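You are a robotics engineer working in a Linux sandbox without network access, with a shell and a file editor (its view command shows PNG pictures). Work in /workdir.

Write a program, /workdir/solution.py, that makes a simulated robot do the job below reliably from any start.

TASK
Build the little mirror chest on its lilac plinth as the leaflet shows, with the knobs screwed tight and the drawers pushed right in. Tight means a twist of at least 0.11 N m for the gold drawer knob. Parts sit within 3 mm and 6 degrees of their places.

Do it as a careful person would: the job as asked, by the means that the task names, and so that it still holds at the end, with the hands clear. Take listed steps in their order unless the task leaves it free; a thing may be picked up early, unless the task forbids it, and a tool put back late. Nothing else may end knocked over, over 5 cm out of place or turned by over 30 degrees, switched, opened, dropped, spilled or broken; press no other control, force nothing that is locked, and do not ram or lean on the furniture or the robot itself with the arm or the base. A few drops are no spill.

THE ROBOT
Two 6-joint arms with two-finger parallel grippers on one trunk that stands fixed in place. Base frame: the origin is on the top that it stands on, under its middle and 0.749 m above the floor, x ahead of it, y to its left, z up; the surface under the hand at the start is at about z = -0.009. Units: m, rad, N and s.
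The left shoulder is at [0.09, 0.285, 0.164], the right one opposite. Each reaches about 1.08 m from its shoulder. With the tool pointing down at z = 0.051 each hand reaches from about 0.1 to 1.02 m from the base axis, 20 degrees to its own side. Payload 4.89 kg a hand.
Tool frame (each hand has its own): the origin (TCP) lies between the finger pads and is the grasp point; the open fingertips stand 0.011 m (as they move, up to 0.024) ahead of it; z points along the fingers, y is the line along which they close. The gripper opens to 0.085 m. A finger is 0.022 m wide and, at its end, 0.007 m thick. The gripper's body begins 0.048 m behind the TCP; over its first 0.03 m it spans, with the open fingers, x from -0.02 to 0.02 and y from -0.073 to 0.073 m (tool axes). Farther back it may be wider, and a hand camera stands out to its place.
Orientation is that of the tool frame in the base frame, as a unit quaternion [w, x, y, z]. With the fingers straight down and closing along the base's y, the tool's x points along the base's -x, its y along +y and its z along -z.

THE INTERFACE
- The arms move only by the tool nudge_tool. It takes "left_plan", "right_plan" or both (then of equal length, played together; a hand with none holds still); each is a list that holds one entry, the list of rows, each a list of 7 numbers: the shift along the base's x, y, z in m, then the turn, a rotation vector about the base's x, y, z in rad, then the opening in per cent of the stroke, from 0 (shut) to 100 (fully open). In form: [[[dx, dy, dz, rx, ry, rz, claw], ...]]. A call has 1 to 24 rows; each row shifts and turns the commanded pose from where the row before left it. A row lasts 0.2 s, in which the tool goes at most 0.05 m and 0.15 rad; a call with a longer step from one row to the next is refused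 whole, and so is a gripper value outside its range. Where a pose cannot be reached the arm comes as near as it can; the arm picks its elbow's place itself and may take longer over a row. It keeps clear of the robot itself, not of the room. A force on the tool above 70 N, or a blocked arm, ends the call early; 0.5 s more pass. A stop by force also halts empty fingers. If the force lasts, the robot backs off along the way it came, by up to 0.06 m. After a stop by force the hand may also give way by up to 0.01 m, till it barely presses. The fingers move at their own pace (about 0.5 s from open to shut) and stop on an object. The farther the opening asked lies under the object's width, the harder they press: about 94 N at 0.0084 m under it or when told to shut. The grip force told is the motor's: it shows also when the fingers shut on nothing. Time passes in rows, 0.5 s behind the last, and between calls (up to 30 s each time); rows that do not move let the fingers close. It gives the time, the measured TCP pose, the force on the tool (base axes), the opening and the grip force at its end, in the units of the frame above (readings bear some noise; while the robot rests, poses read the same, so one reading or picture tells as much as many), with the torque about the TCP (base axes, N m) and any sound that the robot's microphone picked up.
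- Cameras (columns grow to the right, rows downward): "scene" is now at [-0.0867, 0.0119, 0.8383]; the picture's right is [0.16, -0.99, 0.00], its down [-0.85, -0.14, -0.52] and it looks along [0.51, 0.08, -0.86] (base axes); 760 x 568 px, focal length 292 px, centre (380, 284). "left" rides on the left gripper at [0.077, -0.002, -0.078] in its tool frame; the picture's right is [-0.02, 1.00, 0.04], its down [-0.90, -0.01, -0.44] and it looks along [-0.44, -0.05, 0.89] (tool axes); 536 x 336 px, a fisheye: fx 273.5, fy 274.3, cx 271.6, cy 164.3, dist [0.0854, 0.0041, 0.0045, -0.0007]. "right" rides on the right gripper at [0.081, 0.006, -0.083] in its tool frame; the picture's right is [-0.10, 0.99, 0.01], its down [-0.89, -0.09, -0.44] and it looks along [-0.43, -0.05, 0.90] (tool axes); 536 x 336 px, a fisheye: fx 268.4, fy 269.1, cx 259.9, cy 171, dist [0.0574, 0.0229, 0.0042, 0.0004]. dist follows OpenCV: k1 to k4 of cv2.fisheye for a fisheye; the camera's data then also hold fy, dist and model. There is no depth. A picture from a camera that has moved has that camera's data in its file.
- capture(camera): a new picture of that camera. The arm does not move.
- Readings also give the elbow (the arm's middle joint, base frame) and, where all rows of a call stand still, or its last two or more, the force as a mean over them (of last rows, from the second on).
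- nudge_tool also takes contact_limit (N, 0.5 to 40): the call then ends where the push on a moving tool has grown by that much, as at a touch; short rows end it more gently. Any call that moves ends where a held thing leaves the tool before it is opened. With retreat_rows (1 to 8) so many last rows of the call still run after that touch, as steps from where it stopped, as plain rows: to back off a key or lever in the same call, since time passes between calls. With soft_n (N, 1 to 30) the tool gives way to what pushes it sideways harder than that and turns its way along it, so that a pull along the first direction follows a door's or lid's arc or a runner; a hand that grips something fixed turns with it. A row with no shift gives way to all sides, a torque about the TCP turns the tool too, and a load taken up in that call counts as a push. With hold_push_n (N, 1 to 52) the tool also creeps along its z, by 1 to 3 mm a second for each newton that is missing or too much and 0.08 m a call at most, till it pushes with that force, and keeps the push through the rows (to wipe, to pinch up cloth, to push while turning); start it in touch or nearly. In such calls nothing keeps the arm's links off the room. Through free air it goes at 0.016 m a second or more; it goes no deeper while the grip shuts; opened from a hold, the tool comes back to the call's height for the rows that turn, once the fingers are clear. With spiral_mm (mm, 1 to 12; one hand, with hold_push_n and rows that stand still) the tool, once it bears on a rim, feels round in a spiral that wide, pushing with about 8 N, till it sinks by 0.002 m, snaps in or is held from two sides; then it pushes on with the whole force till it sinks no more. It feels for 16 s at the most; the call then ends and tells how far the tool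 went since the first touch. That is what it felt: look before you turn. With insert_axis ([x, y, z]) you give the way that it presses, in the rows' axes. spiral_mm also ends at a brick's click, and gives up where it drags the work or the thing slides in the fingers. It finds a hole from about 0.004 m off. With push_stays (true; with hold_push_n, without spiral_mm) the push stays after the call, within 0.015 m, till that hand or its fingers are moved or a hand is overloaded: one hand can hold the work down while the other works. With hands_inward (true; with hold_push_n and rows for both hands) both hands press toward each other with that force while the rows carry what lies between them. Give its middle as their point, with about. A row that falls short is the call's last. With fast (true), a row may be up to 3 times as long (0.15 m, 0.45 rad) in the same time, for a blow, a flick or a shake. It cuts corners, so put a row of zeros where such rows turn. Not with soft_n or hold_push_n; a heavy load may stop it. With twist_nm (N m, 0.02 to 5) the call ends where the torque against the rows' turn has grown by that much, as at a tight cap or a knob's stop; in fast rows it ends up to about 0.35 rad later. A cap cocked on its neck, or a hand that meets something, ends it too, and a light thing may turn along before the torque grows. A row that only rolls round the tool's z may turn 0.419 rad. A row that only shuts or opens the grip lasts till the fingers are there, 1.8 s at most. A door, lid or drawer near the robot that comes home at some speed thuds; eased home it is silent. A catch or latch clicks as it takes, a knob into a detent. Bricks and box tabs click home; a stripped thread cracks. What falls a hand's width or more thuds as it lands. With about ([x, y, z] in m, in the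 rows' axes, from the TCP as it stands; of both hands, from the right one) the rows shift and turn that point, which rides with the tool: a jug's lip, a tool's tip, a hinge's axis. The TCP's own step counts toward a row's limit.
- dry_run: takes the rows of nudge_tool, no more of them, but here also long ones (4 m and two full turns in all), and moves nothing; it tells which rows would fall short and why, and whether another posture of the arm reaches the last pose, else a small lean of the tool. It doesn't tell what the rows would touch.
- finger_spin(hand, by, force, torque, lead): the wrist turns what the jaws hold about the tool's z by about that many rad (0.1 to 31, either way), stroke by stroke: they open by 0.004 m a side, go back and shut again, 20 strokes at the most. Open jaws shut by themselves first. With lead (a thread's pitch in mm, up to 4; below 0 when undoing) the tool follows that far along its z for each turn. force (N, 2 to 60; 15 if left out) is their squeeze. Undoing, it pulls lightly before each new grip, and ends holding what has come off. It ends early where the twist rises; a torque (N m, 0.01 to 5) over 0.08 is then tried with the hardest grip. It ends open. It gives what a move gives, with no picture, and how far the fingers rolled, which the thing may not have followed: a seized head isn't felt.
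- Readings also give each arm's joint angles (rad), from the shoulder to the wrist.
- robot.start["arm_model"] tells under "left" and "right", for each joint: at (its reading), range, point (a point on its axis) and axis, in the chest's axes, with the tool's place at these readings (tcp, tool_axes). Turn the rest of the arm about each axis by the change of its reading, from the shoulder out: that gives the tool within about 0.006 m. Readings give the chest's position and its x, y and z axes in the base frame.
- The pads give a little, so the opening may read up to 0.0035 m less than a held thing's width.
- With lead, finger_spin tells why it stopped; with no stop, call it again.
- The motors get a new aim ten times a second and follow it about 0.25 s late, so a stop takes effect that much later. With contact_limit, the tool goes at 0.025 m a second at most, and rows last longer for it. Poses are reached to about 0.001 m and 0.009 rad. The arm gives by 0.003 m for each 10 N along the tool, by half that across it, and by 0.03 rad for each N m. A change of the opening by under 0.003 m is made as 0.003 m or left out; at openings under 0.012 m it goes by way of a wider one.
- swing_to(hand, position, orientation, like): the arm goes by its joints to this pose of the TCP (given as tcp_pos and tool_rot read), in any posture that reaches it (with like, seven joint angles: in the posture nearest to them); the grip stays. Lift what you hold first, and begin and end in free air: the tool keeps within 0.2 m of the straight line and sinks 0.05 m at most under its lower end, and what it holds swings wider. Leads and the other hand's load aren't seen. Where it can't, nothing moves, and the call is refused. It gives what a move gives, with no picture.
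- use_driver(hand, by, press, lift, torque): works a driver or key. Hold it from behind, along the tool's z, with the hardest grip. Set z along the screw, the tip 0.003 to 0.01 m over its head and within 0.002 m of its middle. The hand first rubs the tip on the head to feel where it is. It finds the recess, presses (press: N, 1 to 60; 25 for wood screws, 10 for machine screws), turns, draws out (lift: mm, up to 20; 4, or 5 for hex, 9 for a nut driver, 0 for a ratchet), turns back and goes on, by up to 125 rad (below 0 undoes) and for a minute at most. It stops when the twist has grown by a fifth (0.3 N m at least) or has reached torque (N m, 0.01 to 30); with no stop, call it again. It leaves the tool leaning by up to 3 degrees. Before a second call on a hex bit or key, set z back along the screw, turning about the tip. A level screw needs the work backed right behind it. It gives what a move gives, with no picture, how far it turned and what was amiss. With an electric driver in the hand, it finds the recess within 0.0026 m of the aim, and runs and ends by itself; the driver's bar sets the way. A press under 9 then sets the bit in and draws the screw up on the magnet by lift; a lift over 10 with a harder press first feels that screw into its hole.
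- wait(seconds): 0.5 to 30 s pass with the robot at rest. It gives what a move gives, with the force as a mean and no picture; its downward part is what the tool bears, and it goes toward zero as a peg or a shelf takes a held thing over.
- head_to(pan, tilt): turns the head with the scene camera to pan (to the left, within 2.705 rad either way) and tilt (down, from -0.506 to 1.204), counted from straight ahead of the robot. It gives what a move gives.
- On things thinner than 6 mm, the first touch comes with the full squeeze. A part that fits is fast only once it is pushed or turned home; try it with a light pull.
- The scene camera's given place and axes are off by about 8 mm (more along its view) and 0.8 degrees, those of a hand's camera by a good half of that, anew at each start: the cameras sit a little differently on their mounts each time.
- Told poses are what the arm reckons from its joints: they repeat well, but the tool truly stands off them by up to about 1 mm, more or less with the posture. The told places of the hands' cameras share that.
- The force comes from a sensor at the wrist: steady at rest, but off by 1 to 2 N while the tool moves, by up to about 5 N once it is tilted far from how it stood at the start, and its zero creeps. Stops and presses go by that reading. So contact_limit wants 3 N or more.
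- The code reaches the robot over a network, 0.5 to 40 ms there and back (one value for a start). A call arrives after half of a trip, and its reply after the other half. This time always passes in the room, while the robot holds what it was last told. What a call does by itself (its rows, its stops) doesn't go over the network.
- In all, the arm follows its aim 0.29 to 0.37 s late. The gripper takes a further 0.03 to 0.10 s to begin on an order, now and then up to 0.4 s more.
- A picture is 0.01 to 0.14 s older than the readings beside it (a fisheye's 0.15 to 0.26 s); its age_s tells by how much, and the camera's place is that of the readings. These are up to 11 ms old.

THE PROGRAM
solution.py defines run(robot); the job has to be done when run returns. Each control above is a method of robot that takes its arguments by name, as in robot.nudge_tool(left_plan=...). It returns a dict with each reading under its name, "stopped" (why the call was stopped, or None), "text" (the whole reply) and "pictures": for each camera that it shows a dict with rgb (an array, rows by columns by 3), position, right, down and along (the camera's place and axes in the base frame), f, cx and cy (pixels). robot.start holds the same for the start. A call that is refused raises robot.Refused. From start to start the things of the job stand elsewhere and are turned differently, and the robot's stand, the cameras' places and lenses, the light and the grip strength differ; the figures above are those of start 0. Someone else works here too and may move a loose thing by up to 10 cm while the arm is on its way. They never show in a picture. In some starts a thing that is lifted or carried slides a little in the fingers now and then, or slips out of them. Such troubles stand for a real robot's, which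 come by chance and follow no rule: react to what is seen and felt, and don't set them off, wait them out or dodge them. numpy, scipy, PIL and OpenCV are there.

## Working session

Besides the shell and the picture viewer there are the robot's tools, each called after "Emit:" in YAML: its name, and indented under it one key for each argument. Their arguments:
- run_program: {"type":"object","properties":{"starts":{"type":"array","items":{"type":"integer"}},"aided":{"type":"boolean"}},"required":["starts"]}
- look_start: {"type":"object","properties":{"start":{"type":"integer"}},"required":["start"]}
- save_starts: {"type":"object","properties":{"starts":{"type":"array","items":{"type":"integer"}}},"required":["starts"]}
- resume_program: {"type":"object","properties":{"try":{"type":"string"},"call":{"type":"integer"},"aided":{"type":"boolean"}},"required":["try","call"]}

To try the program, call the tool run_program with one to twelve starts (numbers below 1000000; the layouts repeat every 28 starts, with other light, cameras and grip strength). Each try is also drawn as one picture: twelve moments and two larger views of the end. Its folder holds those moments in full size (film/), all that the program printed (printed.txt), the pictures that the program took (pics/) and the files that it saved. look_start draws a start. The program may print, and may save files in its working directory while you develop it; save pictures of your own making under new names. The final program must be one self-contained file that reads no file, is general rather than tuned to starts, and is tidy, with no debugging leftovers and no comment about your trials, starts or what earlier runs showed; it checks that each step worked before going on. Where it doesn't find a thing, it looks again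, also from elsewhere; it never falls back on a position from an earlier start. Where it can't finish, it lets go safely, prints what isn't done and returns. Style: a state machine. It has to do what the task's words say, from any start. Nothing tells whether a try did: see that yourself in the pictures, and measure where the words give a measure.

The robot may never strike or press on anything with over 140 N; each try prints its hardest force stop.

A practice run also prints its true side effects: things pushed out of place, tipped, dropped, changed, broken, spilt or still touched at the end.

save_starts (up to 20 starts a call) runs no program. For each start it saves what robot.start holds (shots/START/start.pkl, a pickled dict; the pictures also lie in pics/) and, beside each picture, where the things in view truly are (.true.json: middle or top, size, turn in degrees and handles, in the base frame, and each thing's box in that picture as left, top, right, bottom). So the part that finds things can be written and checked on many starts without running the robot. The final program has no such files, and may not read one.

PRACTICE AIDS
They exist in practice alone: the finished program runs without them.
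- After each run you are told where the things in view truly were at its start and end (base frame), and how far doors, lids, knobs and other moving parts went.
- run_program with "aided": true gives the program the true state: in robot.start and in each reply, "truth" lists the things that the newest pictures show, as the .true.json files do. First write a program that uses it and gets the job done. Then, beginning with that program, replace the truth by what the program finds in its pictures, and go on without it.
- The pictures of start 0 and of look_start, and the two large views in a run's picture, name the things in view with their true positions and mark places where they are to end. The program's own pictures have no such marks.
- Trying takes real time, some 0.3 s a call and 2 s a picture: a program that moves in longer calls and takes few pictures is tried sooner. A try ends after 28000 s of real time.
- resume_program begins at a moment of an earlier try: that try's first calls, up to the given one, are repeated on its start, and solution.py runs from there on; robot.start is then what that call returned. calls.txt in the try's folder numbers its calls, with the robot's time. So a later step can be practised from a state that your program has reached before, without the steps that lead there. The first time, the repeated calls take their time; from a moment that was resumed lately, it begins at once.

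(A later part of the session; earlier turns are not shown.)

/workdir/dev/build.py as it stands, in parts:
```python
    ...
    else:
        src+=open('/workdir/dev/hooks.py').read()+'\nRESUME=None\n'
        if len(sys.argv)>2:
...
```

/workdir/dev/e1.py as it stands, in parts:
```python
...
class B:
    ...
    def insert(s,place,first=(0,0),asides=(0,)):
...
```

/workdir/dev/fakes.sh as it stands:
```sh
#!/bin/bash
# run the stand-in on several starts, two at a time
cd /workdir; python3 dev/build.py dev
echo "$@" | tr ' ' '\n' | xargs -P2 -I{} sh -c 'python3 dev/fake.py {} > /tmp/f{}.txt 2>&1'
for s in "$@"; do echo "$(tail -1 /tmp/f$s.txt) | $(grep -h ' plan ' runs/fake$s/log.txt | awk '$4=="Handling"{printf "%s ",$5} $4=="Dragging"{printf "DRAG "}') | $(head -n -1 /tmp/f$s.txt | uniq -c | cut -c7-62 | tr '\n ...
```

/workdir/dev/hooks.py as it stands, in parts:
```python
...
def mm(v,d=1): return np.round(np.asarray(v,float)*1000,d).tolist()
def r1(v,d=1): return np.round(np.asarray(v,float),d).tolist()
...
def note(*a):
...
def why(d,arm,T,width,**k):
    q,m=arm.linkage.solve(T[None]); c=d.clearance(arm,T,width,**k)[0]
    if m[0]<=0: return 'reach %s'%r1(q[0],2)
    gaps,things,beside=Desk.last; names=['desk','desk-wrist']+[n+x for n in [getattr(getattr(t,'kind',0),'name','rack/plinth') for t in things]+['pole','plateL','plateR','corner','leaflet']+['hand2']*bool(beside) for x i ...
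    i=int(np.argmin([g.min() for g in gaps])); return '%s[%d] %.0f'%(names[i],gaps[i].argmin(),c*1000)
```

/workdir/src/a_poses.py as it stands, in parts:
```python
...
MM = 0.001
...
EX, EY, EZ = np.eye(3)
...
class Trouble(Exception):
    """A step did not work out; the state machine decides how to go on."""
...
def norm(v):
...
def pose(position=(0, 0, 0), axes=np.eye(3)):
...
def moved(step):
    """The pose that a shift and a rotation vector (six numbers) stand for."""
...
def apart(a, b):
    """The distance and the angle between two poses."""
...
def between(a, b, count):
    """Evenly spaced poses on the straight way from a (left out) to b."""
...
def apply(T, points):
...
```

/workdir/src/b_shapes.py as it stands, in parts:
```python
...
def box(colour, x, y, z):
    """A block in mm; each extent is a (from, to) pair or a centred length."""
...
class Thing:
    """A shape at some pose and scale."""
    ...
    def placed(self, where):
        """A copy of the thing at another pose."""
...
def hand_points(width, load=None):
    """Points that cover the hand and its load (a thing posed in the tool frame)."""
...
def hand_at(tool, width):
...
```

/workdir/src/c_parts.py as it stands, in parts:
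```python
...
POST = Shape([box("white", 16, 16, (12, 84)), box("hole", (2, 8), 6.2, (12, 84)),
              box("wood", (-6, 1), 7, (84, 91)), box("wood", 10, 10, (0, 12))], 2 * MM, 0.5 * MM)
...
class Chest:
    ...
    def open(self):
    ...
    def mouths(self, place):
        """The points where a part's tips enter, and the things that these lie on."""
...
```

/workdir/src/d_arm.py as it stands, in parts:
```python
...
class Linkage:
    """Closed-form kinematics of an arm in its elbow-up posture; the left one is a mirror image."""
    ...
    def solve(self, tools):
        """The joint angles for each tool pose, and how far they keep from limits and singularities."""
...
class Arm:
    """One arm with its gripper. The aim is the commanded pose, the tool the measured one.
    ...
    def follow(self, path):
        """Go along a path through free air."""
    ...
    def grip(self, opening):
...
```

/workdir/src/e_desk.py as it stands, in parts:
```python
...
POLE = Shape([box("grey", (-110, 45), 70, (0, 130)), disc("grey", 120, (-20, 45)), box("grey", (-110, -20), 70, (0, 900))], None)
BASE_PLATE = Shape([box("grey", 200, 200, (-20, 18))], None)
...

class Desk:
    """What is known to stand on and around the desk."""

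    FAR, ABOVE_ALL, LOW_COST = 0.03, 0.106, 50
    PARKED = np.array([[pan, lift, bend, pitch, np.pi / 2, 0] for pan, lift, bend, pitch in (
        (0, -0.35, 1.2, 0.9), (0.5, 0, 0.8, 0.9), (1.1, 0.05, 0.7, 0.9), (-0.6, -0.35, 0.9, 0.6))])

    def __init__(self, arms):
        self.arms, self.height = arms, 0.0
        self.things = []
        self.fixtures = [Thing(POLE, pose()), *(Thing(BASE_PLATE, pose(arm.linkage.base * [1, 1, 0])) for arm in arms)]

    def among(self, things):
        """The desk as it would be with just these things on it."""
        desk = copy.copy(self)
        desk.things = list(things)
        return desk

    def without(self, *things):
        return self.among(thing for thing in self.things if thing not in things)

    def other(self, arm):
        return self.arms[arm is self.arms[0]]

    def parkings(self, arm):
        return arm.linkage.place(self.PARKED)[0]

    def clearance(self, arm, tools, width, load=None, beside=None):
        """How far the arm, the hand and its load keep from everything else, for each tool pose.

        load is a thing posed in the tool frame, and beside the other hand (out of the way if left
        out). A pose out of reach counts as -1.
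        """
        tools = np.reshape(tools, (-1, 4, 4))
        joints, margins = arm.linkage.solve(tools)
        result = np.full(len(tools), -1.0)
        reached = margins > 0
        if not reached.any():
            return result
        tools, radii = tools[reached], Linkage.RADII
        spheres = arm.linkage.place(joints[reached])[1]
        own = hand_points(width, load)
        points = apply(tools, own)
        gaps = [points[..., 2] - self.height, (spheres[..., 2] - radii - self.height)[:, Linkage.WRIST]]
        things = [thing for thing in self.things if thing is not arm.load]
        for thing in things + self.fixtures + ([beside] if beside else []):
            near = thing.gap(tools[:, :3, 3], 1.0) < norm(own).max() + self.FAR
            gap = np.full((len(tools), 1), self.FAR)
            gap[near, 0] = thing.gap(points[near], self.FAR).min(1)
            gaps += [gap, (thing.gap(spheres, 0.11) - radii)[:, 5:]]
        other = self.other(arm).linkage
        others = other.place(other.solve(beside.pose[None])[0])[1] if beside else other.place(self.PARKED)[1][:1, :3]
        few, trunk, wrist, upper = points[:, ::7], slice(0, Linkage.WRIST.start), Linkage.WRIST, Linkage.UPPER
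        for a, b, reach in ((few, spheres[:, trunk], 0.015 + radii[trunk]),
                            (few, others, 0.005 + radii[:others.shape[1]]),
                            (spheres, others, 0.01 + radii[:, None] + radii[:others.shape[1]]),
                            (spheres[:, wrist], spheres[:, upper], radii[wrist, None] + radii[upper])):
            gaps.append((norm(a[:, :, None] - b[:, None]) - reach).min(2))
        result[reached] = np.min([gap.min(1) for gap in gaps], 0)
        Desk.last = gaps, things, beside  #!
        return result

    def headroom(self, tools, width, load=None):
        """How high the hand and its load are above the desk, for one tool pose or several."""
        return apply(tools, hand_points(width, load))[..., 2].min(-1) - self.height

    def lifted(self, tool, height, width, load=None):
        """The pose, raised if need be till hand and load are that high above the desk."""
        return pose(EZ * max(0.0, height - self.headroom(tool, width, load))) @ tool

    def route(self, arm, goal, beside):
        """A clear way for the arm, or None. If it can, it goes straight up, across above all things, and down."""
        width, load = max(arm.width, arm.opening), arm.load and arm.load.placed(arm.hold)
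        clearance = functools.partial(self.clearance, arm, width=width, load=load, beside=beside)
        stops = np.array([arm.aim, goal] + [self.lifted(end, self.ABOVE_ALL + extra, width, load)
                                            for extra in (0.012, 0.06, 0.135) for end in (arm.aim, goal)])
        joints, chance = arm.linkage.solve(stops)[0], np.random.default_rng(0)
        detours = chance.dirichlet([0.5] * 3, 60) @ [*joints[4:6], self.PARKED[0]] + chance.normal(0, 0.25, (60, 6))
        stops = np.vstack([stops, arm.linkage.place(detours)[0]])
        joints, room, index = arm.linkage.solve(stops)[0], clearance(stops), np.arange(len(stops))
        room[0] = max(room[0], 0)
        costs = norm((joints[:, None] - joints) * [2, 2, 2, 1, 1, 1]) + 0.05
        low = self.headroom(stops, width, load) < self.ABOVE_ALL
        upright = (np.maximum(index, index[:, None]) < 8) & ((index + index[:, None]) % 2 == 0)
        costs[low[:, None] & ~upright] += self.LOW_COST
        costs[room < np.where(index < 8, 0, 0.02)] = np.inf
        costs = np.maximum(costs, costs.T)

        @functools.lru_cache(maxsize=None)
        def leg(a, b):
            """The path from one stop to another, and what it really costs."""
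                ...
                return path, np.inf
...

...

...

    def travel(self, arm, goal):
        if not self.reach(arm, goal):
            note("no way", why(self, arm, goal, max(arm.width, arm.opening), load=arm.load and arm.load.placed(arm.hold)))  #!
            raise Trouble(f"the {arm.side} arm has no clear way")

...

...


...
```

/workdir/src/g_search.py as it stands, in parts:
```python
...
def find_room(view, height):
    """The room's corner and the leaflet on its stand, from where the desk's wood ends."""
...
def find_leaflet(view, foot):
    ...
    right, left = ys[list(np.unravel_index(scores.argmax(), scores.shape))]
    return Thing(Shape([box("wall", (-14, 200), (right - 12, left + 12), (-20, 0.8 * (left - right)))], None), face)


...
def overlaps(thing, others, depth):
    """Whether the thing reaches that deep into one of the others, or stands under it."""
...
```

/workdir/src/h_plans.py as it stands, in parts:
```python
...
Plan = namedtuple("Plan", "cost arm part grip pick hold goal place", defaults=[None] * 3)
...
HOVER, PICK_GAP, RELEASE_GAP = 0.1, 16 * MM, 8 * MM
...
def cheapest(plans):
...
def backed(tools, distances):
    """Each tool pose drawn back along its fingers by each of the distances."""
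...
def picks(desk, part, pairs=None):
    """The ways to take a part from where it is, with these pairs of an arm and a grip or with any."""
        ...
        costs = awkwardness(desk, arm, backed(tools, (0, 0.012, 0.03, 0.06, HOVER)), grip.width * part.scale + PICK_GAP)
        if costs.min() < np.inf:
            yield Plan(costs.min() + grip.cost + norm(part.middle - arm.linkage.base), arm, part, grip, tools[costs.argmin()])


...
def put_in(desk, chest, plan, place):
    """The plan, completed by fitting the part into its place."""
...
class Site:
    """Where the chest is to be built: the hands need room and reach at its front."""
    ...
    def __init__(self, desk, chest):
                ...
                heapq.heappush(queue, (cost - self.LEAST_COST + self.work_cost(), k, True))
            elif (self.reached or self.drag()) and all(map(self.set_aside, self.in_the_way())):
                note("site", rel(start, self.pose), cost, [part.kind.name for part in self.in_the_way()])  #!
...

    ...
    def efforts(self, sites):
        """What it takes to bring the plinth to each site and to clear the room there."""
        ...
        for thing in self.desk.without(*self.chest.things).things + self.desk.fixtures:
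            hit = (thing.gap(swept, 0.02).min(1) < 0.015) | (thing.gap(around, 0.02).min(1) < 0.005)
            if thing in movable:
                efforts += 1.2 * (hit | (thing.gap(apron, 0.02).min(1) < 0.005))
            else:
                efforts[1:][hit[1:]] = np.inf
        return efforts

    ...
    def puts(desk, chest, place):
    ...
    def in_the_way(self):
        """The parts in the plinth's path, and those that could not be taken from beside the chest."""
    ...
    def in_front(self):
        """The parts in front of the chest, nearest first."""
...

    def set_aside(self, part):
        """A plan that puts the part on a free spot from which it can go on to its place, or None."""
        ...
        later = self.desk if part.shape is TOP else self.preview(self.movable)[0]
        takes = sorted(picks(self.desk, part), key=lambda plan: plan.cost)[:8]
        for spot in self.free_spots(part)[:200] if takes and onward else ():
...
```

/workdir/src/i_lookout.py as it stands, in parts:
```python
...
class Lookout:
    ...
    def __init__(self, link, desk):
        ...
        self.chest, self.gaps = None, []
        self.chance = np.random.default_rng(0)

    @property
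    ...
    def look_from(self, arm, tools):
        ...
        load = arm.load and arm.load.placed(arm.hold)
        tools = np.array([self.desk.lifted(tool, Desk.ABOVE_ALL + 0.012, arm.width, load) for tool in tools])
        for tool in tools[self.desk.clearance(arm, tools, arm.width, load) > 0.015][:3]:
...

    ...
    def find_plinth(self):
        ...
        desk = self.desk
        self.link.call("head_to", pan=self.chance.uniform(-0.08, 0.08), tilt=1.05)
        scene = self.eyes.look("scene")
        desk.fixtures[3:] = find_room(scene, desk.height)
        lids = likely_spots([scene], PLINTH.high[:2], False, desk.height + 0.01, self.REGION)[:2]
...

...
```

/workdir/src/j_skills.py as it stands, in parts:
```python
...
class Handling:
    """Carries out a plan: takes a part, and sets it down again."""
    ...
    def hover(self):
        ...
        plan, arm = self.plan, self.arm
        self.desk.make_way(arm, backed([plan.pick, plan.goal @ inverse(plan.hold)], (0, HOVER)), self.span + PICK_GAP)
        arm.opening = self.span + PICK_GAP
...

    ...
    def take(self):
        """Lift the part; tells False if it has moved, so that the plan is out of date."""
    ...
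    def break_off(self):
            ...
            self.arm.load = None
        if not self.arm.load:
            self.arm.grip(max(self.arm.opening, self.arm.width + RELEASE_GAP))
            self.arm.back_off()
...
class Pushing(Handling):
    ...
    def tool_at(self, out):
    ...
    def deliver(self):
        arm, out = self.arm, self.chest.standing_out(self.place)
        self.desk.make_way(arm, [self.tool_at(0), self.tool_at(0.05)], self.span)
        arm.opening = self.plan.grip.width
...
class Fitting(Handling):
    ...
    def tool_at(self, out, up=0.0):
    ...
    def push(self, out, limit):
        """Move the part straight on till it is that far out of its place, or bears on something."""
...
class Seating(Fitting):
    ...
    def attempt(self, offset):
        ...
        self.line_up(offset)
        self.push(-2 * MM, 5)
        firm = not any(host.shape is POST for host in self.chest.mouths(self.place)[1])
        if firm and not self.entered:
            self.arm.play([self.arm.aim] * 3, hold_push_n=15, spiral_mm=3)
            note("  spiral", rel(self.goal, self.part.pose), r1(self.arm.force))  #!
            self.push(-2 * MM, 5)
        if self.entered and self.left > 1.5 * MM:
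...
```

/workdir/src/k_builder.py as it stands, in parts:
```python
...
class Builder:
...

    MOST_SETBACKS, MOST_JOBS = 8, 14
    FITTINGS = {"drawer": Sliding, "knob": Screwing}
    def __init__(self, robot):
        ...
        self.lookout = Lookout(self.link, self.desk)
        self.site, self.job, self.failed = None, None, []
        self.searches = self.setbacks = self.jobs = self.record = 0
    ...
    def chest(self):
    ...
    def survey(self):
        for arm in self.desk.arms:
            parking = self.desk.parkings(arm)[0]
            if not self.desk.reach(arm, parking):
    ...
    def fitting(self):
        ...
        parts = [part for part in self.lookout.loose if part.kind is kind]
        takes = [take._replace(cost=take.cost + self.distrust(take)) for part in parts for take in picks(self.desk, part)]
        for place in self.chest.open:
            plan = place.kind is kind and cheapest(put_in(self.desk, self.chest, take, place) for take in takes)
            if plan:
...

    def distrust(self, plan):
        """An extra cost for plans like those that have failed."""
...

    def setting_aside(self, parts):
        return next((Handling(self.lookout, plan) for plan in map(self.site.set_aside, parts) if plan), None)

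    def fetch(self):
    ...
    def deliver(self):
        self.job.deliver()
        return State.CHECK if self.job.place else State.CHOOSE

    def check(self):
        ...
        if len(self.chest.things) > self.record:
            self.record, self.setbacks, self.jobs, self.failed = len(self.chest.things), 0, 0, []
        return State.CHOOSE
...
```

View /workdir/my/v.png

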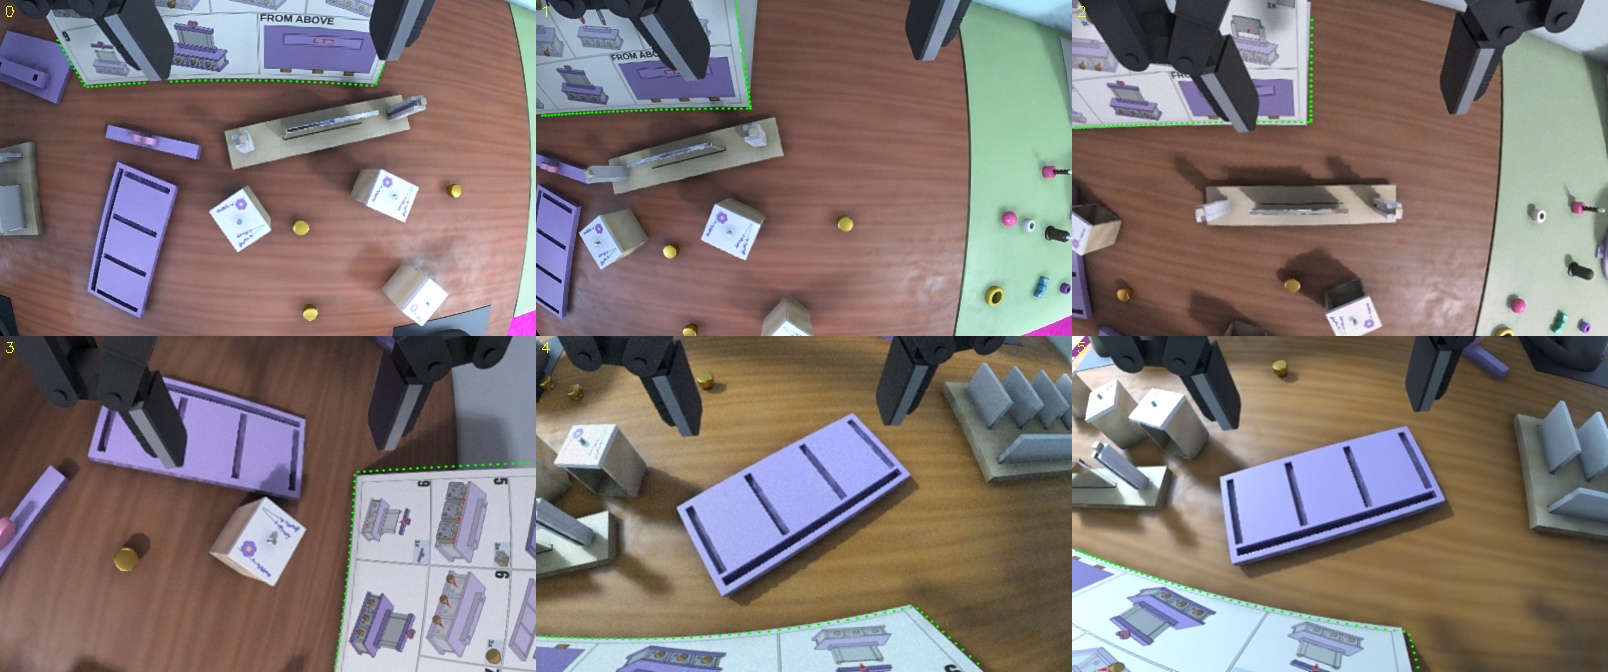

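```bash
cd /workdir && python3 - <<'EOF'
p='/workdir/src/g_search.py'; s=open(p).read()
s=s.replace('box("wall", (-14, 200), (right - 12, left + 12)','box("wall", (-4, 200), (right - 8, left + 8)')
open(p,'w').write(s)
p='/workdir/src/j_skills.py'; s=open(p).read()
s=s.replace('''        self.push(-2 * MM, 5)
        firm = not any(host.shape is POST for host in self.chest.mouths(self.place)[1])
        if firm and not self.entered:
''','''        self.push(-2 * MM, 5)
        if not self.entered:
            self.push(-3 * MM, 9)
        firm = not any(host.shape is POST for host in self.chest.mouths(self.place)[1])
        if firm and not self.entered:
''')
open(p,'w').write(s)
EOF
grep "lined up" runs/022_start{4,13}/log.txt | cut -d: -f2 | cut -c1-120; timeout 570 dev/fakes.sh 1 2 3 6 7 12 14 15 19 20 21 22
```

```text
  156 #105   lined up 1 [0.0, 0.0] [[-0.1, -0.2, 0.5], [-0.1, 0.5, 0.3]]
  227 #148   lined up 1 [0.0, 0.0] [[-0.1, 0.2, 0.3], [-0.2, 0.2, -0.0]]
  263 #175   lined up 1 [0.0, 0.0] [[-0.1, -0.1, 0.7], [-0.3, -0.1, -0.0]]
  327 #208   lined up 1 [0.0, 0.0] [[0.2, -0.1, -0.3], [0.4, -0.1, -0.7]]
  359 #233   lined up 3 [0.0, 0.0] [[-0.1, -0.2, 0.1], [0.1, -0.2, 0.8]]
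  158 #106   lined up 3 [0.0, 0.0] [[-0.3, -0.6, 0.2], [-0.3, -1.1, -0.3]]
  221 #140   lined up 2 [0.0, 0.0] [[-0.1, 0.3, 0.2], [-0.1, 0.3, 0.4]]
  256 #165   lined up 1 [0.0, 0.0] [[0.2, -0.1, -0.5], [0.1, -0.2, -0.4]]
  286 #188   lined up 2 [0.0, 0.0] [[0.1, -0.2, 0.1], [0.3, -0.2, 0.2]]
  322 #213   lined up 1 [0.0, 0.0] [[-0.3, -0.1, 0.9], [-0.4, -0.1, 0.5]]
start 1 t 368 calls 259 pics 70 cpu 16 | rail  | 9 FETCH: the left arm has no clear way;1 Not done: a drawer is not fitted; a knob is not fitted;
start 2 t 733 calls 485 pics 110 cpu 48 | DRAG knob  | 1 The chest is built.;
start 3 t 828 calls 548 pics 114 cpu 110 | drawer DRAG  | 1 FETCH: the left arm has no clear way;4 FETCH: the right arm has no clear way;4 DELIVER: the right arm has no clear way;7 FETCH: the left arm has no clear way;1 The chest is built.;
start 6 t 827 calls 527 pics 114 cpu 33 | drawer knob  | 2 DELIVER: the left arm has no clear way;1 The chest is built.;
start 7 t 773 calls 523 pics 116 cpu 44 | DRAG drawer drawer knob drawer  | 1 The chest is built.;
start 12 t 439 calls 285 pics 76 cpu 26 | rail DRAG drawer knob  | 9 CHOOSE: there is no way to fit the drawer;1 Not done: a drawer is not fitted; a knob is not fitted;
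start 14 t 834 calls 544 pics 118 cpu 31 | drawer rail DRAG knob knob drawer  | 1 The chest is built.;
start 15 t 715 calls 482 pics 110 cpu 39 | DRAG knob  | 1 The chest is built.;
start 19 t 799 calls 519 pics 114 cpu 57 | drawer rail DRAG knob  | 1 The chest is built.;
start 20 t 735 calls 499 pics 111 cpu 40 | knob DRAG drawer  | 1 The chest is built.;
start 21 t 752 calls 494 pics 109 cpu 61 | drawer DRAG  | 1 The chest is built.;
start 22 t 224 calls 150 pics 41 cpu 18 |  | 9 FETCH: the right arm has no clear way;1 Not done: a short wall is not fitted; a top is not fit;
```

```bash
cd /workdir && python3 - <<'EOF'
p='/workdir/src/e_desk.py'; s=open(p).read()
a=s.index('            note("no way"'); b=s.index('\n',a)
s=s[:a]+'            no_way(self, arm, goal)  #!'+s[b:]
open(p,'w').write(s)
open('/workdir/dev/hooks.py','a').write('''def no_way(d,arm,goal):
    w=max(arm.width,arm.opening); load=arm.load and arm.load.placed(arm.hold); o=d.other(arm)
    for n,T in(('from',arm.aim),('to',goal)):
        note('no way',arm.side,n,mm(T[:3,3],0),r1(T[:3,2]),[why(d,arm,d.lifted(T,h,w,load),w,load=load) for h in(-1,.118,.166,.24)],'| parks',[why(d,arm,T,w,load=load,beside=hand_at(p,o.width)) for p in [o.aim,*d.parkings(o)]])
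    note('no way: other can go',[d.route(o,p,arm.hand) is not None for p in d.parkings(o)],o.busy)
''')
EOF
dev/fakes.sh 1 22 6 3 >/dev/null; for s in 1 22 6 3; do echo "- $s"; grep -E "no way" runs/fake$s/log.txt | cut -c12- | awk '!s[$0]++' | head -9 | cut -c1-420; done;  python3 dev/top.py fake1 fake22 fake12
```

```text
- 1
no way left from [321.0, 286.0, 585.0] [0.0, -0.0, -1.0] ['rack/plinth[0] 30', 'rack/plinth[0] 30', 'rack/plinth[0] 30', 'rack/plinth[0] 30'] | parks ['rack/plinth[0] 30', 'rack/plinth[0] 30', 'rack/plinth[0] 30', 'rack/plinth[0] 30', 'rack/plinth[0] 30']
no way left to [164.0, -292.0, 147.0] [0.7, -0.0, -0.7] ['hand-other[42] 2', 'hand-other[42] 2', 'hand-other[42] 25', 'rack/plinth[0] 30'] | parks ['arm-other[27] -43', 'arm-other[28] -113', 'arm-other[27] -102', 'arm-other[27] -43', 'arm-other[31] -65']
no way: other can go [True, True, True, True] False
no way left from [317.0, 286.0, 655.0] [0.0, -0.0, -1.0] ['rack/plinth[0] 30', 'rack/plinth[0] 30', 'rack/plinth[0] 30', 'rack/plinth[0] 30'] | parks ['rack/plinth[0] 30', 'rack/plinth[0] 30', 'rack/plinth[0] 30', 'rack/plinth[0] 30', 'rack/plinth[0] 30']
no way left from [315.0, 286.0, 700.0] [0.0, -0.0, -1.0] ['rack/plinth[0] 30', 'rack/plinth[0] 30', 'rack/plinth[0] 30', 'rack/plinth[0] 30'] | parks ['rack/plinth[0] 30', 'rack/plinth[0] 30', 'rack/plinth[0] 30', 'rack/plinth[0] 30', 'rack/plinth[0] 30']
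no way left to [164.0, -292.0, 147.0] [0.7, -0.0, -0.7] ['hand-other[24] -5', 'hand-other[24] -5', 'hand-other[24] 15', 'rack/plinth[0] 30'] | parks ['arm-other[27] -43', 'arm-other[28] -113', 'arm-other[27] -102', 'arm-other[27] -43', 'arm-other[31] -65']
no way left from [315.0, 286.0, 703.0] [0.0, -0.0, -1.0] ['rack/plinth[0] 30', 'rack/plinth[0] 30', 'rack/plinth[0] 30', 'rack/plinth[0] 30'] | parks ['rack/plinth[0] 30', 'rack/plinth[0] 30', 'rack/plinth[0] 30', 'rack/plinth[0] 30', 'rack/plinth[0] 30']
no way left to [164.0, -292.0, 147.0] [0.7, -0.0, -0.7] ['hand-other[24] -5', 'hand-other[24] -5', 'hand-other[24] 14', 'rack/plinth[0] 30'] | parks ['arm-other[27] -43', 'arm-other[28] -113', 'arm-other[27] -102', 'arm-other[27] -43', 'arm-other[31] -65']
no way left from [315.0, 286.0, 706.0] [0.0, -0.0, -1.0] ['rack/plinth[0] 30', 'rack/plinth[0] 30', 'rack/plinth[0] 30', 'rack/plinth[0] 30'] | parks ['rack/plinth[0] 30', 'rack/plinth[0] 30', 'rack/plinth[0] 30', 'rack/plinth[0] 30', 'rack/plinth[0] 30']
- 22
no way right from [139.0, -106.0, 126.0] [-0.0, 0.0, -1.0] ['rack/plinth[0] 30', 'rack/plinth[0] 30', 'rack/plinth[0] 30', 'rack/plinth[0] 30'] | parks ['rack/plinth[0] 30', 'rack/plinth[0] 30', 'rack/plinth[0] 30', 'rack/plinth[0] 30', 'rack/plinth[0] 30']
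no way right to [10.0, 278.0, 152.0] [0.2, 0.1, -1.0] ['rack/plinth[0] 30', 'rack/plinth[0] 30', 'rack/plinth[0] 30', 'rack/plinth[0] 30'] | parks ['hand-other[89] -24', 'arm-other[27] -85', 'arm-other[31] -75', 'arm-other[28] -32', 'hand-other[89] -24']
no way: other can go [True, True, True, True] False
no way right from [139.0, -106.0, 196.0] [-0.0, 0.0, -1.0] ['rack/plinth[0] 30', 'rack/plinth[0] 30', 'rack/plinth[0] 30', 'rack/plinth[0] 30'] | parks ['rack/plinth[0] 30', 'rack/plinth[0] 30', 'rack/plinth[0] 30', 'rack/plinth[0] 30', 'rack/plinth[0] 30']
no way right from [139.0, -106.0, 266.0] [-0.0, 0.0, -1.0] ['rack/plinth[0] 30', 'rack/plinth[0] 30', 'rack/plinth[0] 30', 'rack/plinth[0] 30'] | parks ['rack/plinth[0] 30', 'rack/plinth[0] 30', 'rack/plinth[0] 30', 'rack/plinth[0] 30', 'rack/plinth[0] 30']
no way right to [10.0, 278.0, 152.0] [0.2, 0.1, -1.0] ['rack/plinth[0] 30', 'rack/plinth[0] 30', 'rack/plinth[0] 30', 'rack/plinth[0] 30'] | parks ['arm-other[23] -12', 'arm-other[27] -85', 'arm-other[31] -75', 'arm-other[28] -32', 'arm-other[23] -12']
no way right from [139.0, -106.0, 336.0] [-0.0, 0.0, -1.0] ['rack/plinth[0] 30', 'rack/plinth[0] 30', 'rack/plinth[0] 30', 'rack/plinth[0] 30'] | parks ['rack/plinth[0] 30', 'rack/plinth[0] 30', 'rack/plinth[0] 30', 'hand2-arm[22] 30', 'rack/plinth[0] 30']
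no way right from [139.0, -106.0, 406.0] [-0.0, 0.0, -1.0] ['rack/plinth[0] 30', 'rack/plinth[0] 30', 'rack/plinth[0] 30', 'rack/plinth[0] 30'] | parks ['rack/plinth[0] 30', 'rack/plinth[0] 30', 'rack/plinth[0] 30', 'hand2-arm[22] 14', 'rack/plinth[0] 30']
no way right to [10.0, 278.0, 152.0] [0.2, 0.1, -1.0] ['hand-other[59] 28', 'hand-other[59] 28', 'rack/plinth[0] 30', 'rack/plinth[0] 30'] | parks ['hand-other[87] -34', 'arm-other[27] -85', 'arm-other[31] -75', 'arm-other[28] -32', 'hand-other[87] -34']
- 6
no way left from [321.0, 286.0, 585.0] [0.0, -0.0, -1.0] ['rack/plinth[0] 30', 'rack/plinth[0] 30', 'rack/plinth[0] 30', 'rack/plinth[0] 30'] | parks ['rack/plinth[0] 30', 'rack/plinth[0] 30', 'rack/plinth[0] 30', 'rack/plinth[0] 30', 'rack/plinth[0] 30']
no way left to [229.0, 84.0, 41.0] [0.6, 0.2, -0.8] ['drawer[0] 17', 'rack/plinth[0] 30', 'rack/plinth[0] 30', 'rack/plinth[0] 30'] | parks ['drawer[0] 17', 'drawer[0] 17', 'drawer[0] 17', 'drawer[0] 17', 'drawer[0] 17']
no way: other can go [True, True, True, True] True
- 3
no way left from [133.0, -18.0, 651.0] [0.1, -0.1, -1.0] ['rack/plinth[0] 30', 'rack/plinth[0] 30', 'rack/plinth[0] 30', 'rack/plinth[0] 30'] | parks ['rack/plinth[0] 30', 'rack/plinth[0] 30', 'rack/plinth[0] 30', 'arm-other[31] -115', 'rack/plinth[0] 30']
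no way left to [153.0, -249.0, 142.0] [-0.7, 0.2, -0.7] ['rack/plinth[0] 30', 'rack/plinth[0] 30', 'rack/plinth[0] 30', 'rack/plinth[0] 30'] | parks ['rack/plinth[0] 30', 'hand-other[29] -8', 'rack/plinth[0] 30', 'rack/plinth[0] 30', 'hand-other[13] -63']
no way: other can go [True, True, False, True] False
no way right from [351.0, -108.0, 631.0] [0.1, 0.0, -1.0] ['rack/plinth[0] 30', 'rack/plinth[0] 30', 'rack/plinth[0] 30', 'rack/plinth[0] 30'] | parks ['rack/plinth[0] 30', 'rack/plinth[0] 30', 'rack/plinth[0] 30', 'rack/plinth[0] 30', 'rack/plinth[0] 30']
no way right to [35.0, -119.0, 142.0] [0.7, 0.1, -0.7] ['pole[0] 22', 'pole[0] 22', 'pole[0] 22', 'pole[0] 22'] | parks ['pole[0] 22', 'pole[0] 22', 'pole[0] 22', 'pole[0] 22', 'pole[0] 22']
no way: other can go [True, True, True, True] False
no way right from [133.0, 18.0, 651.0] [0.1, 0.1, -1.0] ['rack/plinth[0] 30', 'rack/plinth[0] 30', 'rack/plinth[0] 30', 'rack/plinth[0] 30'] | parks ['rack/plinth[0] 30', 'rack/plinth[0] 30', 'rack/plinth[0] 30', 'arm-other[31] -115', 'rack/plinth[0] 30']
no way right to [35.0, -119.0, 142.0] [0.7, 0.1, -0.7] ['pole[0] 21', 'pole[0] 21', 'pole[0] 21', 'pole[0] 21'] | parks ['pole[0] 21', 'pole[0] 21', 'pole[0] 21', 'pole[0] 21', 'pole[0] 21']
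no way right from [131.0, 15.0, 676.0] [0.1, 0.1, -1.0] ['rack/plinth[0] 30', 'rack/plinth[0] 30', 'rack/plinth[0] 30', 'rack/plinth[0] 30'] | parks ['rack/plinth[0] 30', 'rack/plinth[0] 30', 'rack/plinth[0] 30', 'arm-other[31] -108', 'rack/plinth[0] 30']
```

View /workdir/my/v.png

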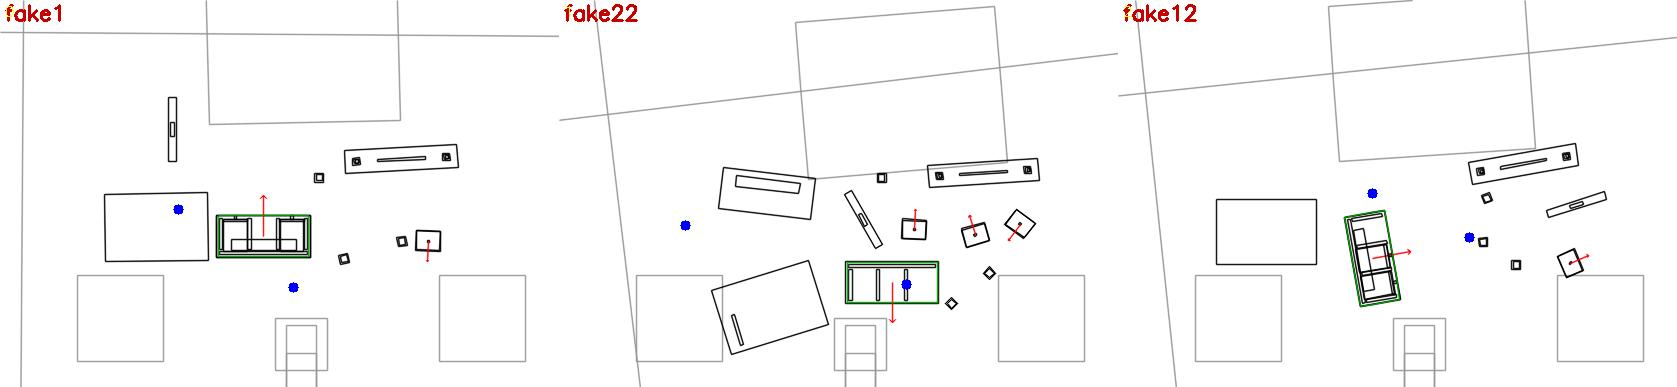

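```bash
cd /workdir && python3 - <<'EOF'
p='/workdir/src/e_desk.py'; s=open(p).read()
a=s.index('class Desk:')
s=s[:a]+'''class Desk:
    """What is known to stand on and around the desk, and how the arms get past it."""

    FAR, ABOVE_ALL, LOW_COST = 0.03, 0.106, 50
    PARKED = np.array([[pan, lift, bend, lift + bend + 0.05, np.pi / 2, 0] for pan in (0, 0.5, 1.1, 1.7, -0.6, -1.1, -1.6)
                       for lift, bend in ((-0.35, 1.2), (-0.35, 0.65), (0.05, 0.65))])

    def __init__(self, arms):
        self.arms, self.height, self.things = arms, 0.0, []
        self.fixtures = [Thing(POLE, pose()), *(Thing(BASE_PLATE, pose(arm.linkage.base * [1, 1, 0])) for arm in arms)]
        self.parkings = {arm: arm.linkage.place(self.PARKED[:1])[0] for arm in arms}
        self.chance = np.random.default_rng(0)

    def set_room(self, corner, leaflet):
        self.fixtures[3:] = corner, leaflet
        for arm in self.arms:
            spots = arm.linkage.place(self.PARKED)[0]
            self.parkings[arm] = np.array([spots[0], *spots[1:][self.clearance(arm, spots[1:], Arm.STROKE) > 0.025]])

    def among(self, things):
        """The desk as it would be with just these things on it."""
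        desk = copy.copy(self)
        desk.things = list(things)
        return desk

    def without(self, *things):
        return self.among(thing for thing in self.things if thing not in things)

    def other(self, arm):
        return self.arms[arm is self.arms[0]]

    def clearance(self, arm, tools, width, load=None, beside=None):
        """How far the arm, the hand and its load keep from everything else, for each tool pose.

        load is a thing posed in the tool frame, and beside the other hand (out of the way if left
        out). A pose out of reach counts as -1.
        """
        tools = np.reshape(tools, (-1, 4, 4))
        joints, margins = arm.linkage.solve(tools)
        result = np.full(len(tools), -1.0)
        reached = margins > 0
        if not reached.any():
            return result
        tools, radii = tools[reached], Linkage.RADII
        spheres = arm.linkage.place(joints[reached])[1]
        own = hand_points(width, load)
        points = apply(tools, own)
        gaps = [points[..., 2] - self.height, (spheres[..., 2] - radii - self.height)[:, Linkage.WRIST]]
        things = [thing for thing in self.things if thing is not arm.load]
        for thing in things + self.fixtures + ([beside] if beside else []):
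            near = thing.gap(tools[:, :3, 3], 1.0) < norm(own).max() + self.FAR
            gap = np.full((len(tools), 1), self.FAR)
            gap[near, 0] = thing.gap(points[near], self.FAR).min(1)
            gaps += [gap, (thing.gap(spheres, 0.11) - radii)[:, 5:]]
        other = self.other(arm).linkage
        others = other.place(other.solve(beside.pose[None])[0])[1] if beside else other.place(self.PARKED[:1])[1][:, :3]
        few, trunk, wrist, upper = points[:, ::7], slice(0, Linkage.WRIST.start), Linkage.WRIST, Linkage.UPPER
        for a, b, reach in ((few, spheres[:, trunk], 0.015 + radii[trunk]),
                            (few, others, 0.005 + radii[:others.shape[1]]),
                            (spheres, others, 0.01 + radii[:, None] + radii[:others.shape[1]]),
                            (spheres[:, wrist], spheres[:, upper], radii[wrist, None] + radii[upper])):
            gaps.append((norm(a[:, :, None] - b[:, None]) - reach).min(2))
        result[reached] = np.min([gap.min(1) for gap in gaps], 0)
        Desk.last = gaps, things, beside  #!
        return result

    def headroom(self, tools, width, load=None):
        """How high the hand and its load are above the desk, for one tool pose or several."""
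        return apply(tools, hand_points(width, load))[..., 2].min(-1) - self.height

    def lifted(self, tool, extra, width, load=None):
        """The pose, raised if need be till hand and load are that far above all loose things."""
        return pose(EZ * max(0.0, self.ABOVE_ALL + extra - self.headroom(tool, width, load))) @ tool

    def route(self, arm, goal, beside):
        """A clear way for the arm, or None. If it can, it goes straight up, across above all things, and down."""
        width, load = max(arm.width, arm.opening), arm.load and arm.load.placed(arm.hold)
        clearance = functools.partial(self.clearance, arm, width=width, load=load, beside=beside)
        stops = np.array([self.lifted(end @ pose(-EZ * back), extra, width, load) for back in (0, 0.08)
                          for extra in (-1, 0.012, 0.06, 0.135) for end in (arm.aim, goal)])
        count, joints = len(stops), arm.linkage.solve(stops)[0]
        detours = (self.chance.dirichlet([0.4] * 3, 80) @ [*joints[4:6], self.PARKED[0]]
                   + self.chance.normal(size=(80, 6)) * self.chance.uniform(0.05, 0.45, (80, 1)))
        stops = np.vstack([stops, arm.linkage.place(detours)[0]])
        joints, room, index = arm.linkage.solve(stops)[0], clearance(stops), np.arange(len(stops))
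        room[0] = max(room[0], 0)
        straight = (np.maximum(index, index[:, None]) < count) & ((index + index[:, None]) % 2 == 0)
        costs = norm((joints[:, None] - joints) * [2, 2, 2, 1, 1, 1]) + 0.05
        costs[(self.headroom(stops, width, load) < self.ABOVE_ALL)[:, None] & ~straight] += self.LOW_COST
        costs[room < np.where(index < count, np.clip(room[index % 2], 0, 0.008), 0.018)] = np.inf
        costs = np.maximum(costs, costs.T)

        @functools.lru_cache(maxsize=None)
        def leg(a, b):
            """The path from one stop to another, and what it really costs."""
            path = (arm.line if straight[a, b] else arm.linkage.sweep)(stops[a], stops[b])
            if clearance(finer(stops[a], path)).min() < min(room[a], room[b], 0.016) - 0.004:
                return path, np.inf
            high = straight[a, b] or self.headroom(path, width, load).min() >= self.ABOVE_ALL
            return path, costs[a, b] if high else costs[a, b] % self.LOW_COST + self.LOW_COST

        for _ in range(120):
            before, way = csgraph.dijkstra(costs, indices=0, return_predecessors=True)[1], [1]
            while way[0] > 0:
                way.insert(0, before[way[0]])
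            if way[0] < 0:
                break
            dearer = next((pair for pair in zip(way, way[1:]) if leg(*pair)[1] > costs[pair] + 1), None)
            if not dearer:
                return np.vstack([leg(*pair)[0] for pair in zip(way, way[1:])])
            alike = [norm(joints - joints[k]) < 0.5 for k in dearer]
            costs += 0.3 * np.outer(*alike) * ~straight
            costs[dearer] = leg(*dearer)[1]
        return None

    def reach(self, arm, goal):
        """Bring the arm to the goal, with the other one giving way if need be; tells whether it can."""
        other = self.other(arm)
        for spot in [other.aim, *([] if other.busy else self.refuges(arm, [goal, arm.aim])[:4])]:
            path = self.route(arm, goal, hand_at(spot, other.width))
            if path is not None and (spot is other.aim or self.withdraw(other, spot)):
                arm.follow(path)
                return True
        return False

    def travel(self, arm, goal):
        if not (self.reach(arm, goal) or self.reach(arm, self.parkings[arm][0]) and self.reach(arm, goal)):
            no_way(self, arm, goal)  #!
            raise Trouble(f"the {arm.side} arm has no clear way")

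    def withdraw(self, arm, spot):
        """Bring the arm to the spot if there is a clear way; tells whether there is."""
        path = self.route(arm, spot, self.other(arm).hand)
        if path is not None and apart(arm.aim, spot)[0] > 0.01:
            arm.follow(path)
        return path is not None

    def refuges(self, arm, tools):
        """The parkings in which the other arm leaves room for these poses, best first."""
        other, tools = self.other(arm), np.reshape(tools, (-1, 4, 4))
        spots, radii = self.parkings[other], np.r_[Linkage.RADII, 0.09]
        own, others = (np.hstack([linkage.place(linkage.solve(poses)[0])[1], apply(poses, [-0.06 * EZ])])
                       for linkage, poses in ((arm.linkage, tools), (other.linkage, spots)))
        gaps = (norm(own[None, :, :, None] - others[:, None, None]) - radii - radii[:, None]).min((2, 3))
        order = np.argsort(0.004 * norm(other.linkage.solve(spots)[0] - other.joints) - gaps.clip(max=0.1).mean(1))
        return spots[order[gaps[order, 0] > 0.012]]

    def make_way(self, arm, tools):
        """Park the other arm where it is least in the way of these poses."""
        any(self.withdraw(self.other(arm), spot) for spot in self.refuges(arm, tools)[:4])


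def finer(start, path):
    return np.vstack([between(a, b, 2) for a, b in zip([start, *path], path)])
'''
open(p,'w').write(s)

p='/workdir/src/i_lookout.py'; s=open(p).read()
s=s.replace("desk.fixtures[3:] = find_room(scene, desk.height)","desk.set_room(*find_room(scene, desk.height))")
s=s.replace("Desk.ABOVE_ALL + 0.012","0.012").replace("        self.chance = np.random.default_rng(0)\n","").replace("pan=self.chance","pan=desk.chance").replace("self.chance","self.desk.chance")
open(p,'w').write(s)

p='/workdir/src/j_skills.py'; s=open(p).read()
s=s.replace("(0, HOVER)), self.span + PICK_GAP)","(0, HOVER)))").replace("self.tool_at(0.05)], self.span)","self.tool_at(0.05)])")
s=s.replace("        if not self.arm.load:\n            self.arm.grip(max","        if not self.arm.load and self.desk.clearance(self.arm, self.arm.tool, self.arm.width)[0] < 0.02:\n            self.arm.grip(max")
open(p,'w').write(s)

p='/workdir/src/h_plans.py'; s=open(p).read()
s=s.replace('''        if costs.min() < np.inf:
            yield Plan(costs.min() + grip.cost + norm(part.middle - arm.linkage.base), arm, part, grip, tools[costs.argmin()])
''','''        tool = tools[costs.argmin()]
        refuges = costs.min() < np.inf and min(len(desk.refuges(arm, way)) for way in backed(tool, (0, HOVER))[0])
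        if refuges:
            yield Plan(costs.min() + grip.cost + norm(part.middle - arm.linkage.base) + 3 / refuges, arm, part, grip, tool)
''')
s=s.replace('''            hit = (thing.gap(swept, 0.02).min(1) < 0.015) | (thing.gap(around, 0.02).min(1) < 0.005)
            if thing in movable:
                efforts += 1.2 * (hit | (thing.gap(apron, 0.02).min(1) < 0.005))
            else:
                efforts[1:][hit[1:]] = np.inf
''','''            passing, beside, ahead = (thing.gap(points, 0.015).min(1) for points in (swept, around, apron))
            if thing in movable:
                efforts += 1.2 * ((passing < 0.015) | (np.minimum(beside, ahead) < 0.005))
            else:
                efforts[1:][((passing < passing[0] - 0.004) | (beside < 0.005))[1:]] = np.inf
''')
open(p,'w').write(s)

p='/workdir/src/k_builder.py'; s=open(p).read()
s=s.replace("self.desk.parkings(arm)[0]","self.desk.parkings[arm][0]")
a=s.index('        for place in self.chest.open:\n            plan = place.kind'); b=s.index('    def distrust')
s=s[:a]+'''        plans = (cheapest(put_in(self.desk, self.chest, take, place) for take in takes)
                 for place in self.chest.open if place.kind is kind)
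        plan = next(filter(None, plans), None)
        if not plan or plan.cost > self.FAIR_COST:
            near = [other for other in self.site.movable if any(overlaps(other, [part], -0.08) for part in parts)]
            room = cheapest(Site.puts(self.desk, self.chest, self.chest.open[0]))
            ahead = [] if room and room.cost < self.FAIR_COST / 2 else self.site.in_front()
            job = self.setting_aside(ahead + parts + near + self.site.in_front() * (not plan))
            if job:
                return job
        if not plan:
            self.moved = []
            raise Trouble(f"there is no way to fit the {kind.name}")
        return self.FITTINGS.get(kind.name, Seating)(self.lookout, plan)

'''+s[b:]
s=s.replace('''        return next((Handling(self.lookout, plan) for plan in map(self.site.set_aside, parts) if plan), None)
''','''        """The job of moving the first of these parts that can be moved and has not just been."""
        parts = [part for part in dict.fromkeys(parts) if part in self.site.movable and part not in self.moved]
        plans = (self.site.set_aside(part, self.takes(part)) for part in parts)
        return next((Handling(self.lookout, plan) for plan in plans if plan), None)
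''')
s=s.replace("takes = [take._replace(cost=take.cost + self.distrust(take)) for part in parts for take in picks(self.desk, part)]","takes = [take for part in parts for take in self.takes(part)]")
a=s.index('    def distrust'); b=s.index('    def setting_aside')
s=s[:a]+'''    def takes(self, part):
        """The ways to take a part; those that are like a plan that has failed cost more."""
        return [plan._replace(cost=plan.cost + sum(1 + (plan.grip is old.grip) + 2 * (plan.part is old.part)
                                                   for old in self.failed if plan.arm is old.arm))
                for plan in picks(self.desk, part)]

'''+s[b:]
s=s.replace("MOST_SETBACKS, MOST_JOBS = 8, 14","MOST_SETBACKS, MOST_JOBS, FAIR_COST = 8, 20, 9")
s=s.replace("self.site, self.job, self.failed = None, None, []","self.site, self.job, self.failed, self.moved = None, None, [], []")
s=s.replace("self.record, self.setbacks, self.jobs, self.failed = len(self.chest.things), 0, 0, []","self.record, self.setbacks, self.jobs, self.failed, self.moved = len(self.chest.things), 0, 0, [], []")
s=s.replace('''        self.job.deliver()
''','''        self.job.deliver()
        self.moved.append(self.job.part)
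''')
open(p,'w').write(s)
p='/workdir/src/h_plans.py'; s=open(p).read()
s=s.replace("def set_aside(self, part):","def set_aside(self, part, takes):").replace("takes = sorted(picks(self.desk, part), key","takes = sorted(takes, key")
s=s.replace("all(map(self.set_aside, self.in_the_way())):","all(self.set_aside(part, picks(desk, part)) for part in self.in_the_way()):")
open(p,'w').write(s)
p='/workdir/dev/hooks.py'; s=open(p).read()
s=s.replace("for h in(-1,.118,.166,.24)],'| parks',[why(d,arm,T,w,load=load,beside=hand_at(p,o.width)) for p in [o.aim,*d.parkings(o)]])","for h in(-1,.012,.06,.135)],'| beside',why(d,arm,T,w,load=load,beside=o.hand),len(d.refuges(arm,T)))").replace("for p in d.parkings(o)],o.busy","for p in d.refuges(arm,[goal,arm.aim])[:4]],o.busy")
s=s.replace("return '%s[%d] %.0f'%(names[i],gaps[i].argmin(),c*1000)","return '%s[%d] %.0f'%(names[i],gaps[i].argmin(),c*1000) if c<.03 else 'ok'")
open(p,'w').write(s)
EOF
timeout 570 dev/fakes.sh 1 22 6 3 12 24 25 26 27 39
```

```text
start 1 t 748 calls 494 pics 110 cpu 27 | rail drawer  | 1 The chest is built.;
start 22 t 307 calls 196 pics 51 cpu 25 | drawer rail DRAG knob knob  | 9 CHOOSE: there is no way to fit the short wall;1 Not done: a short wall is not fitted; a top is not fit;
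start 6 t 768 calls 498 pics 110 cpu 32 | drawer knob  | 1 The chest is built.;
start 3 t 797 calls 509 pics 112 cpu 48 | drawer DRAG drawer  | 1 The chest is built.;
start 12 t 634 calls 403 pics 92 cpu 72 | DRAG drawer knob rail knob knob knob knob knob knob knob knob  | 9 CHOOSE: there is no way to fit the drawer;1 Not done: a drawer is not fitted; a knob is not fitted;
start 24 t 744 calls 484 pics 109 cpu 59 | DRAG rail  | 1 The chest is built.;
start 25 t 706 calls 468 pics 106 cpu 40 | DRAG  | 1 The chest is built.;
start 26 t 746 calls 493 pics 110 cpu 53 | knob rail  | 1 FETCH: the left arm has no clear way;1 The chest is built.;
start 27 t 756 calls 491 pics 110 cpu 40 | DRAG drawer  | 1 The chest is built.;
start 39 t 313 calls 210 pics 56 cpu 45 | knob DRAG drawer rail knob  | 9 CHOOSE: there is no way to fit the top;1 Not done: a top is not fitted; a drawer is not fitted;;
```

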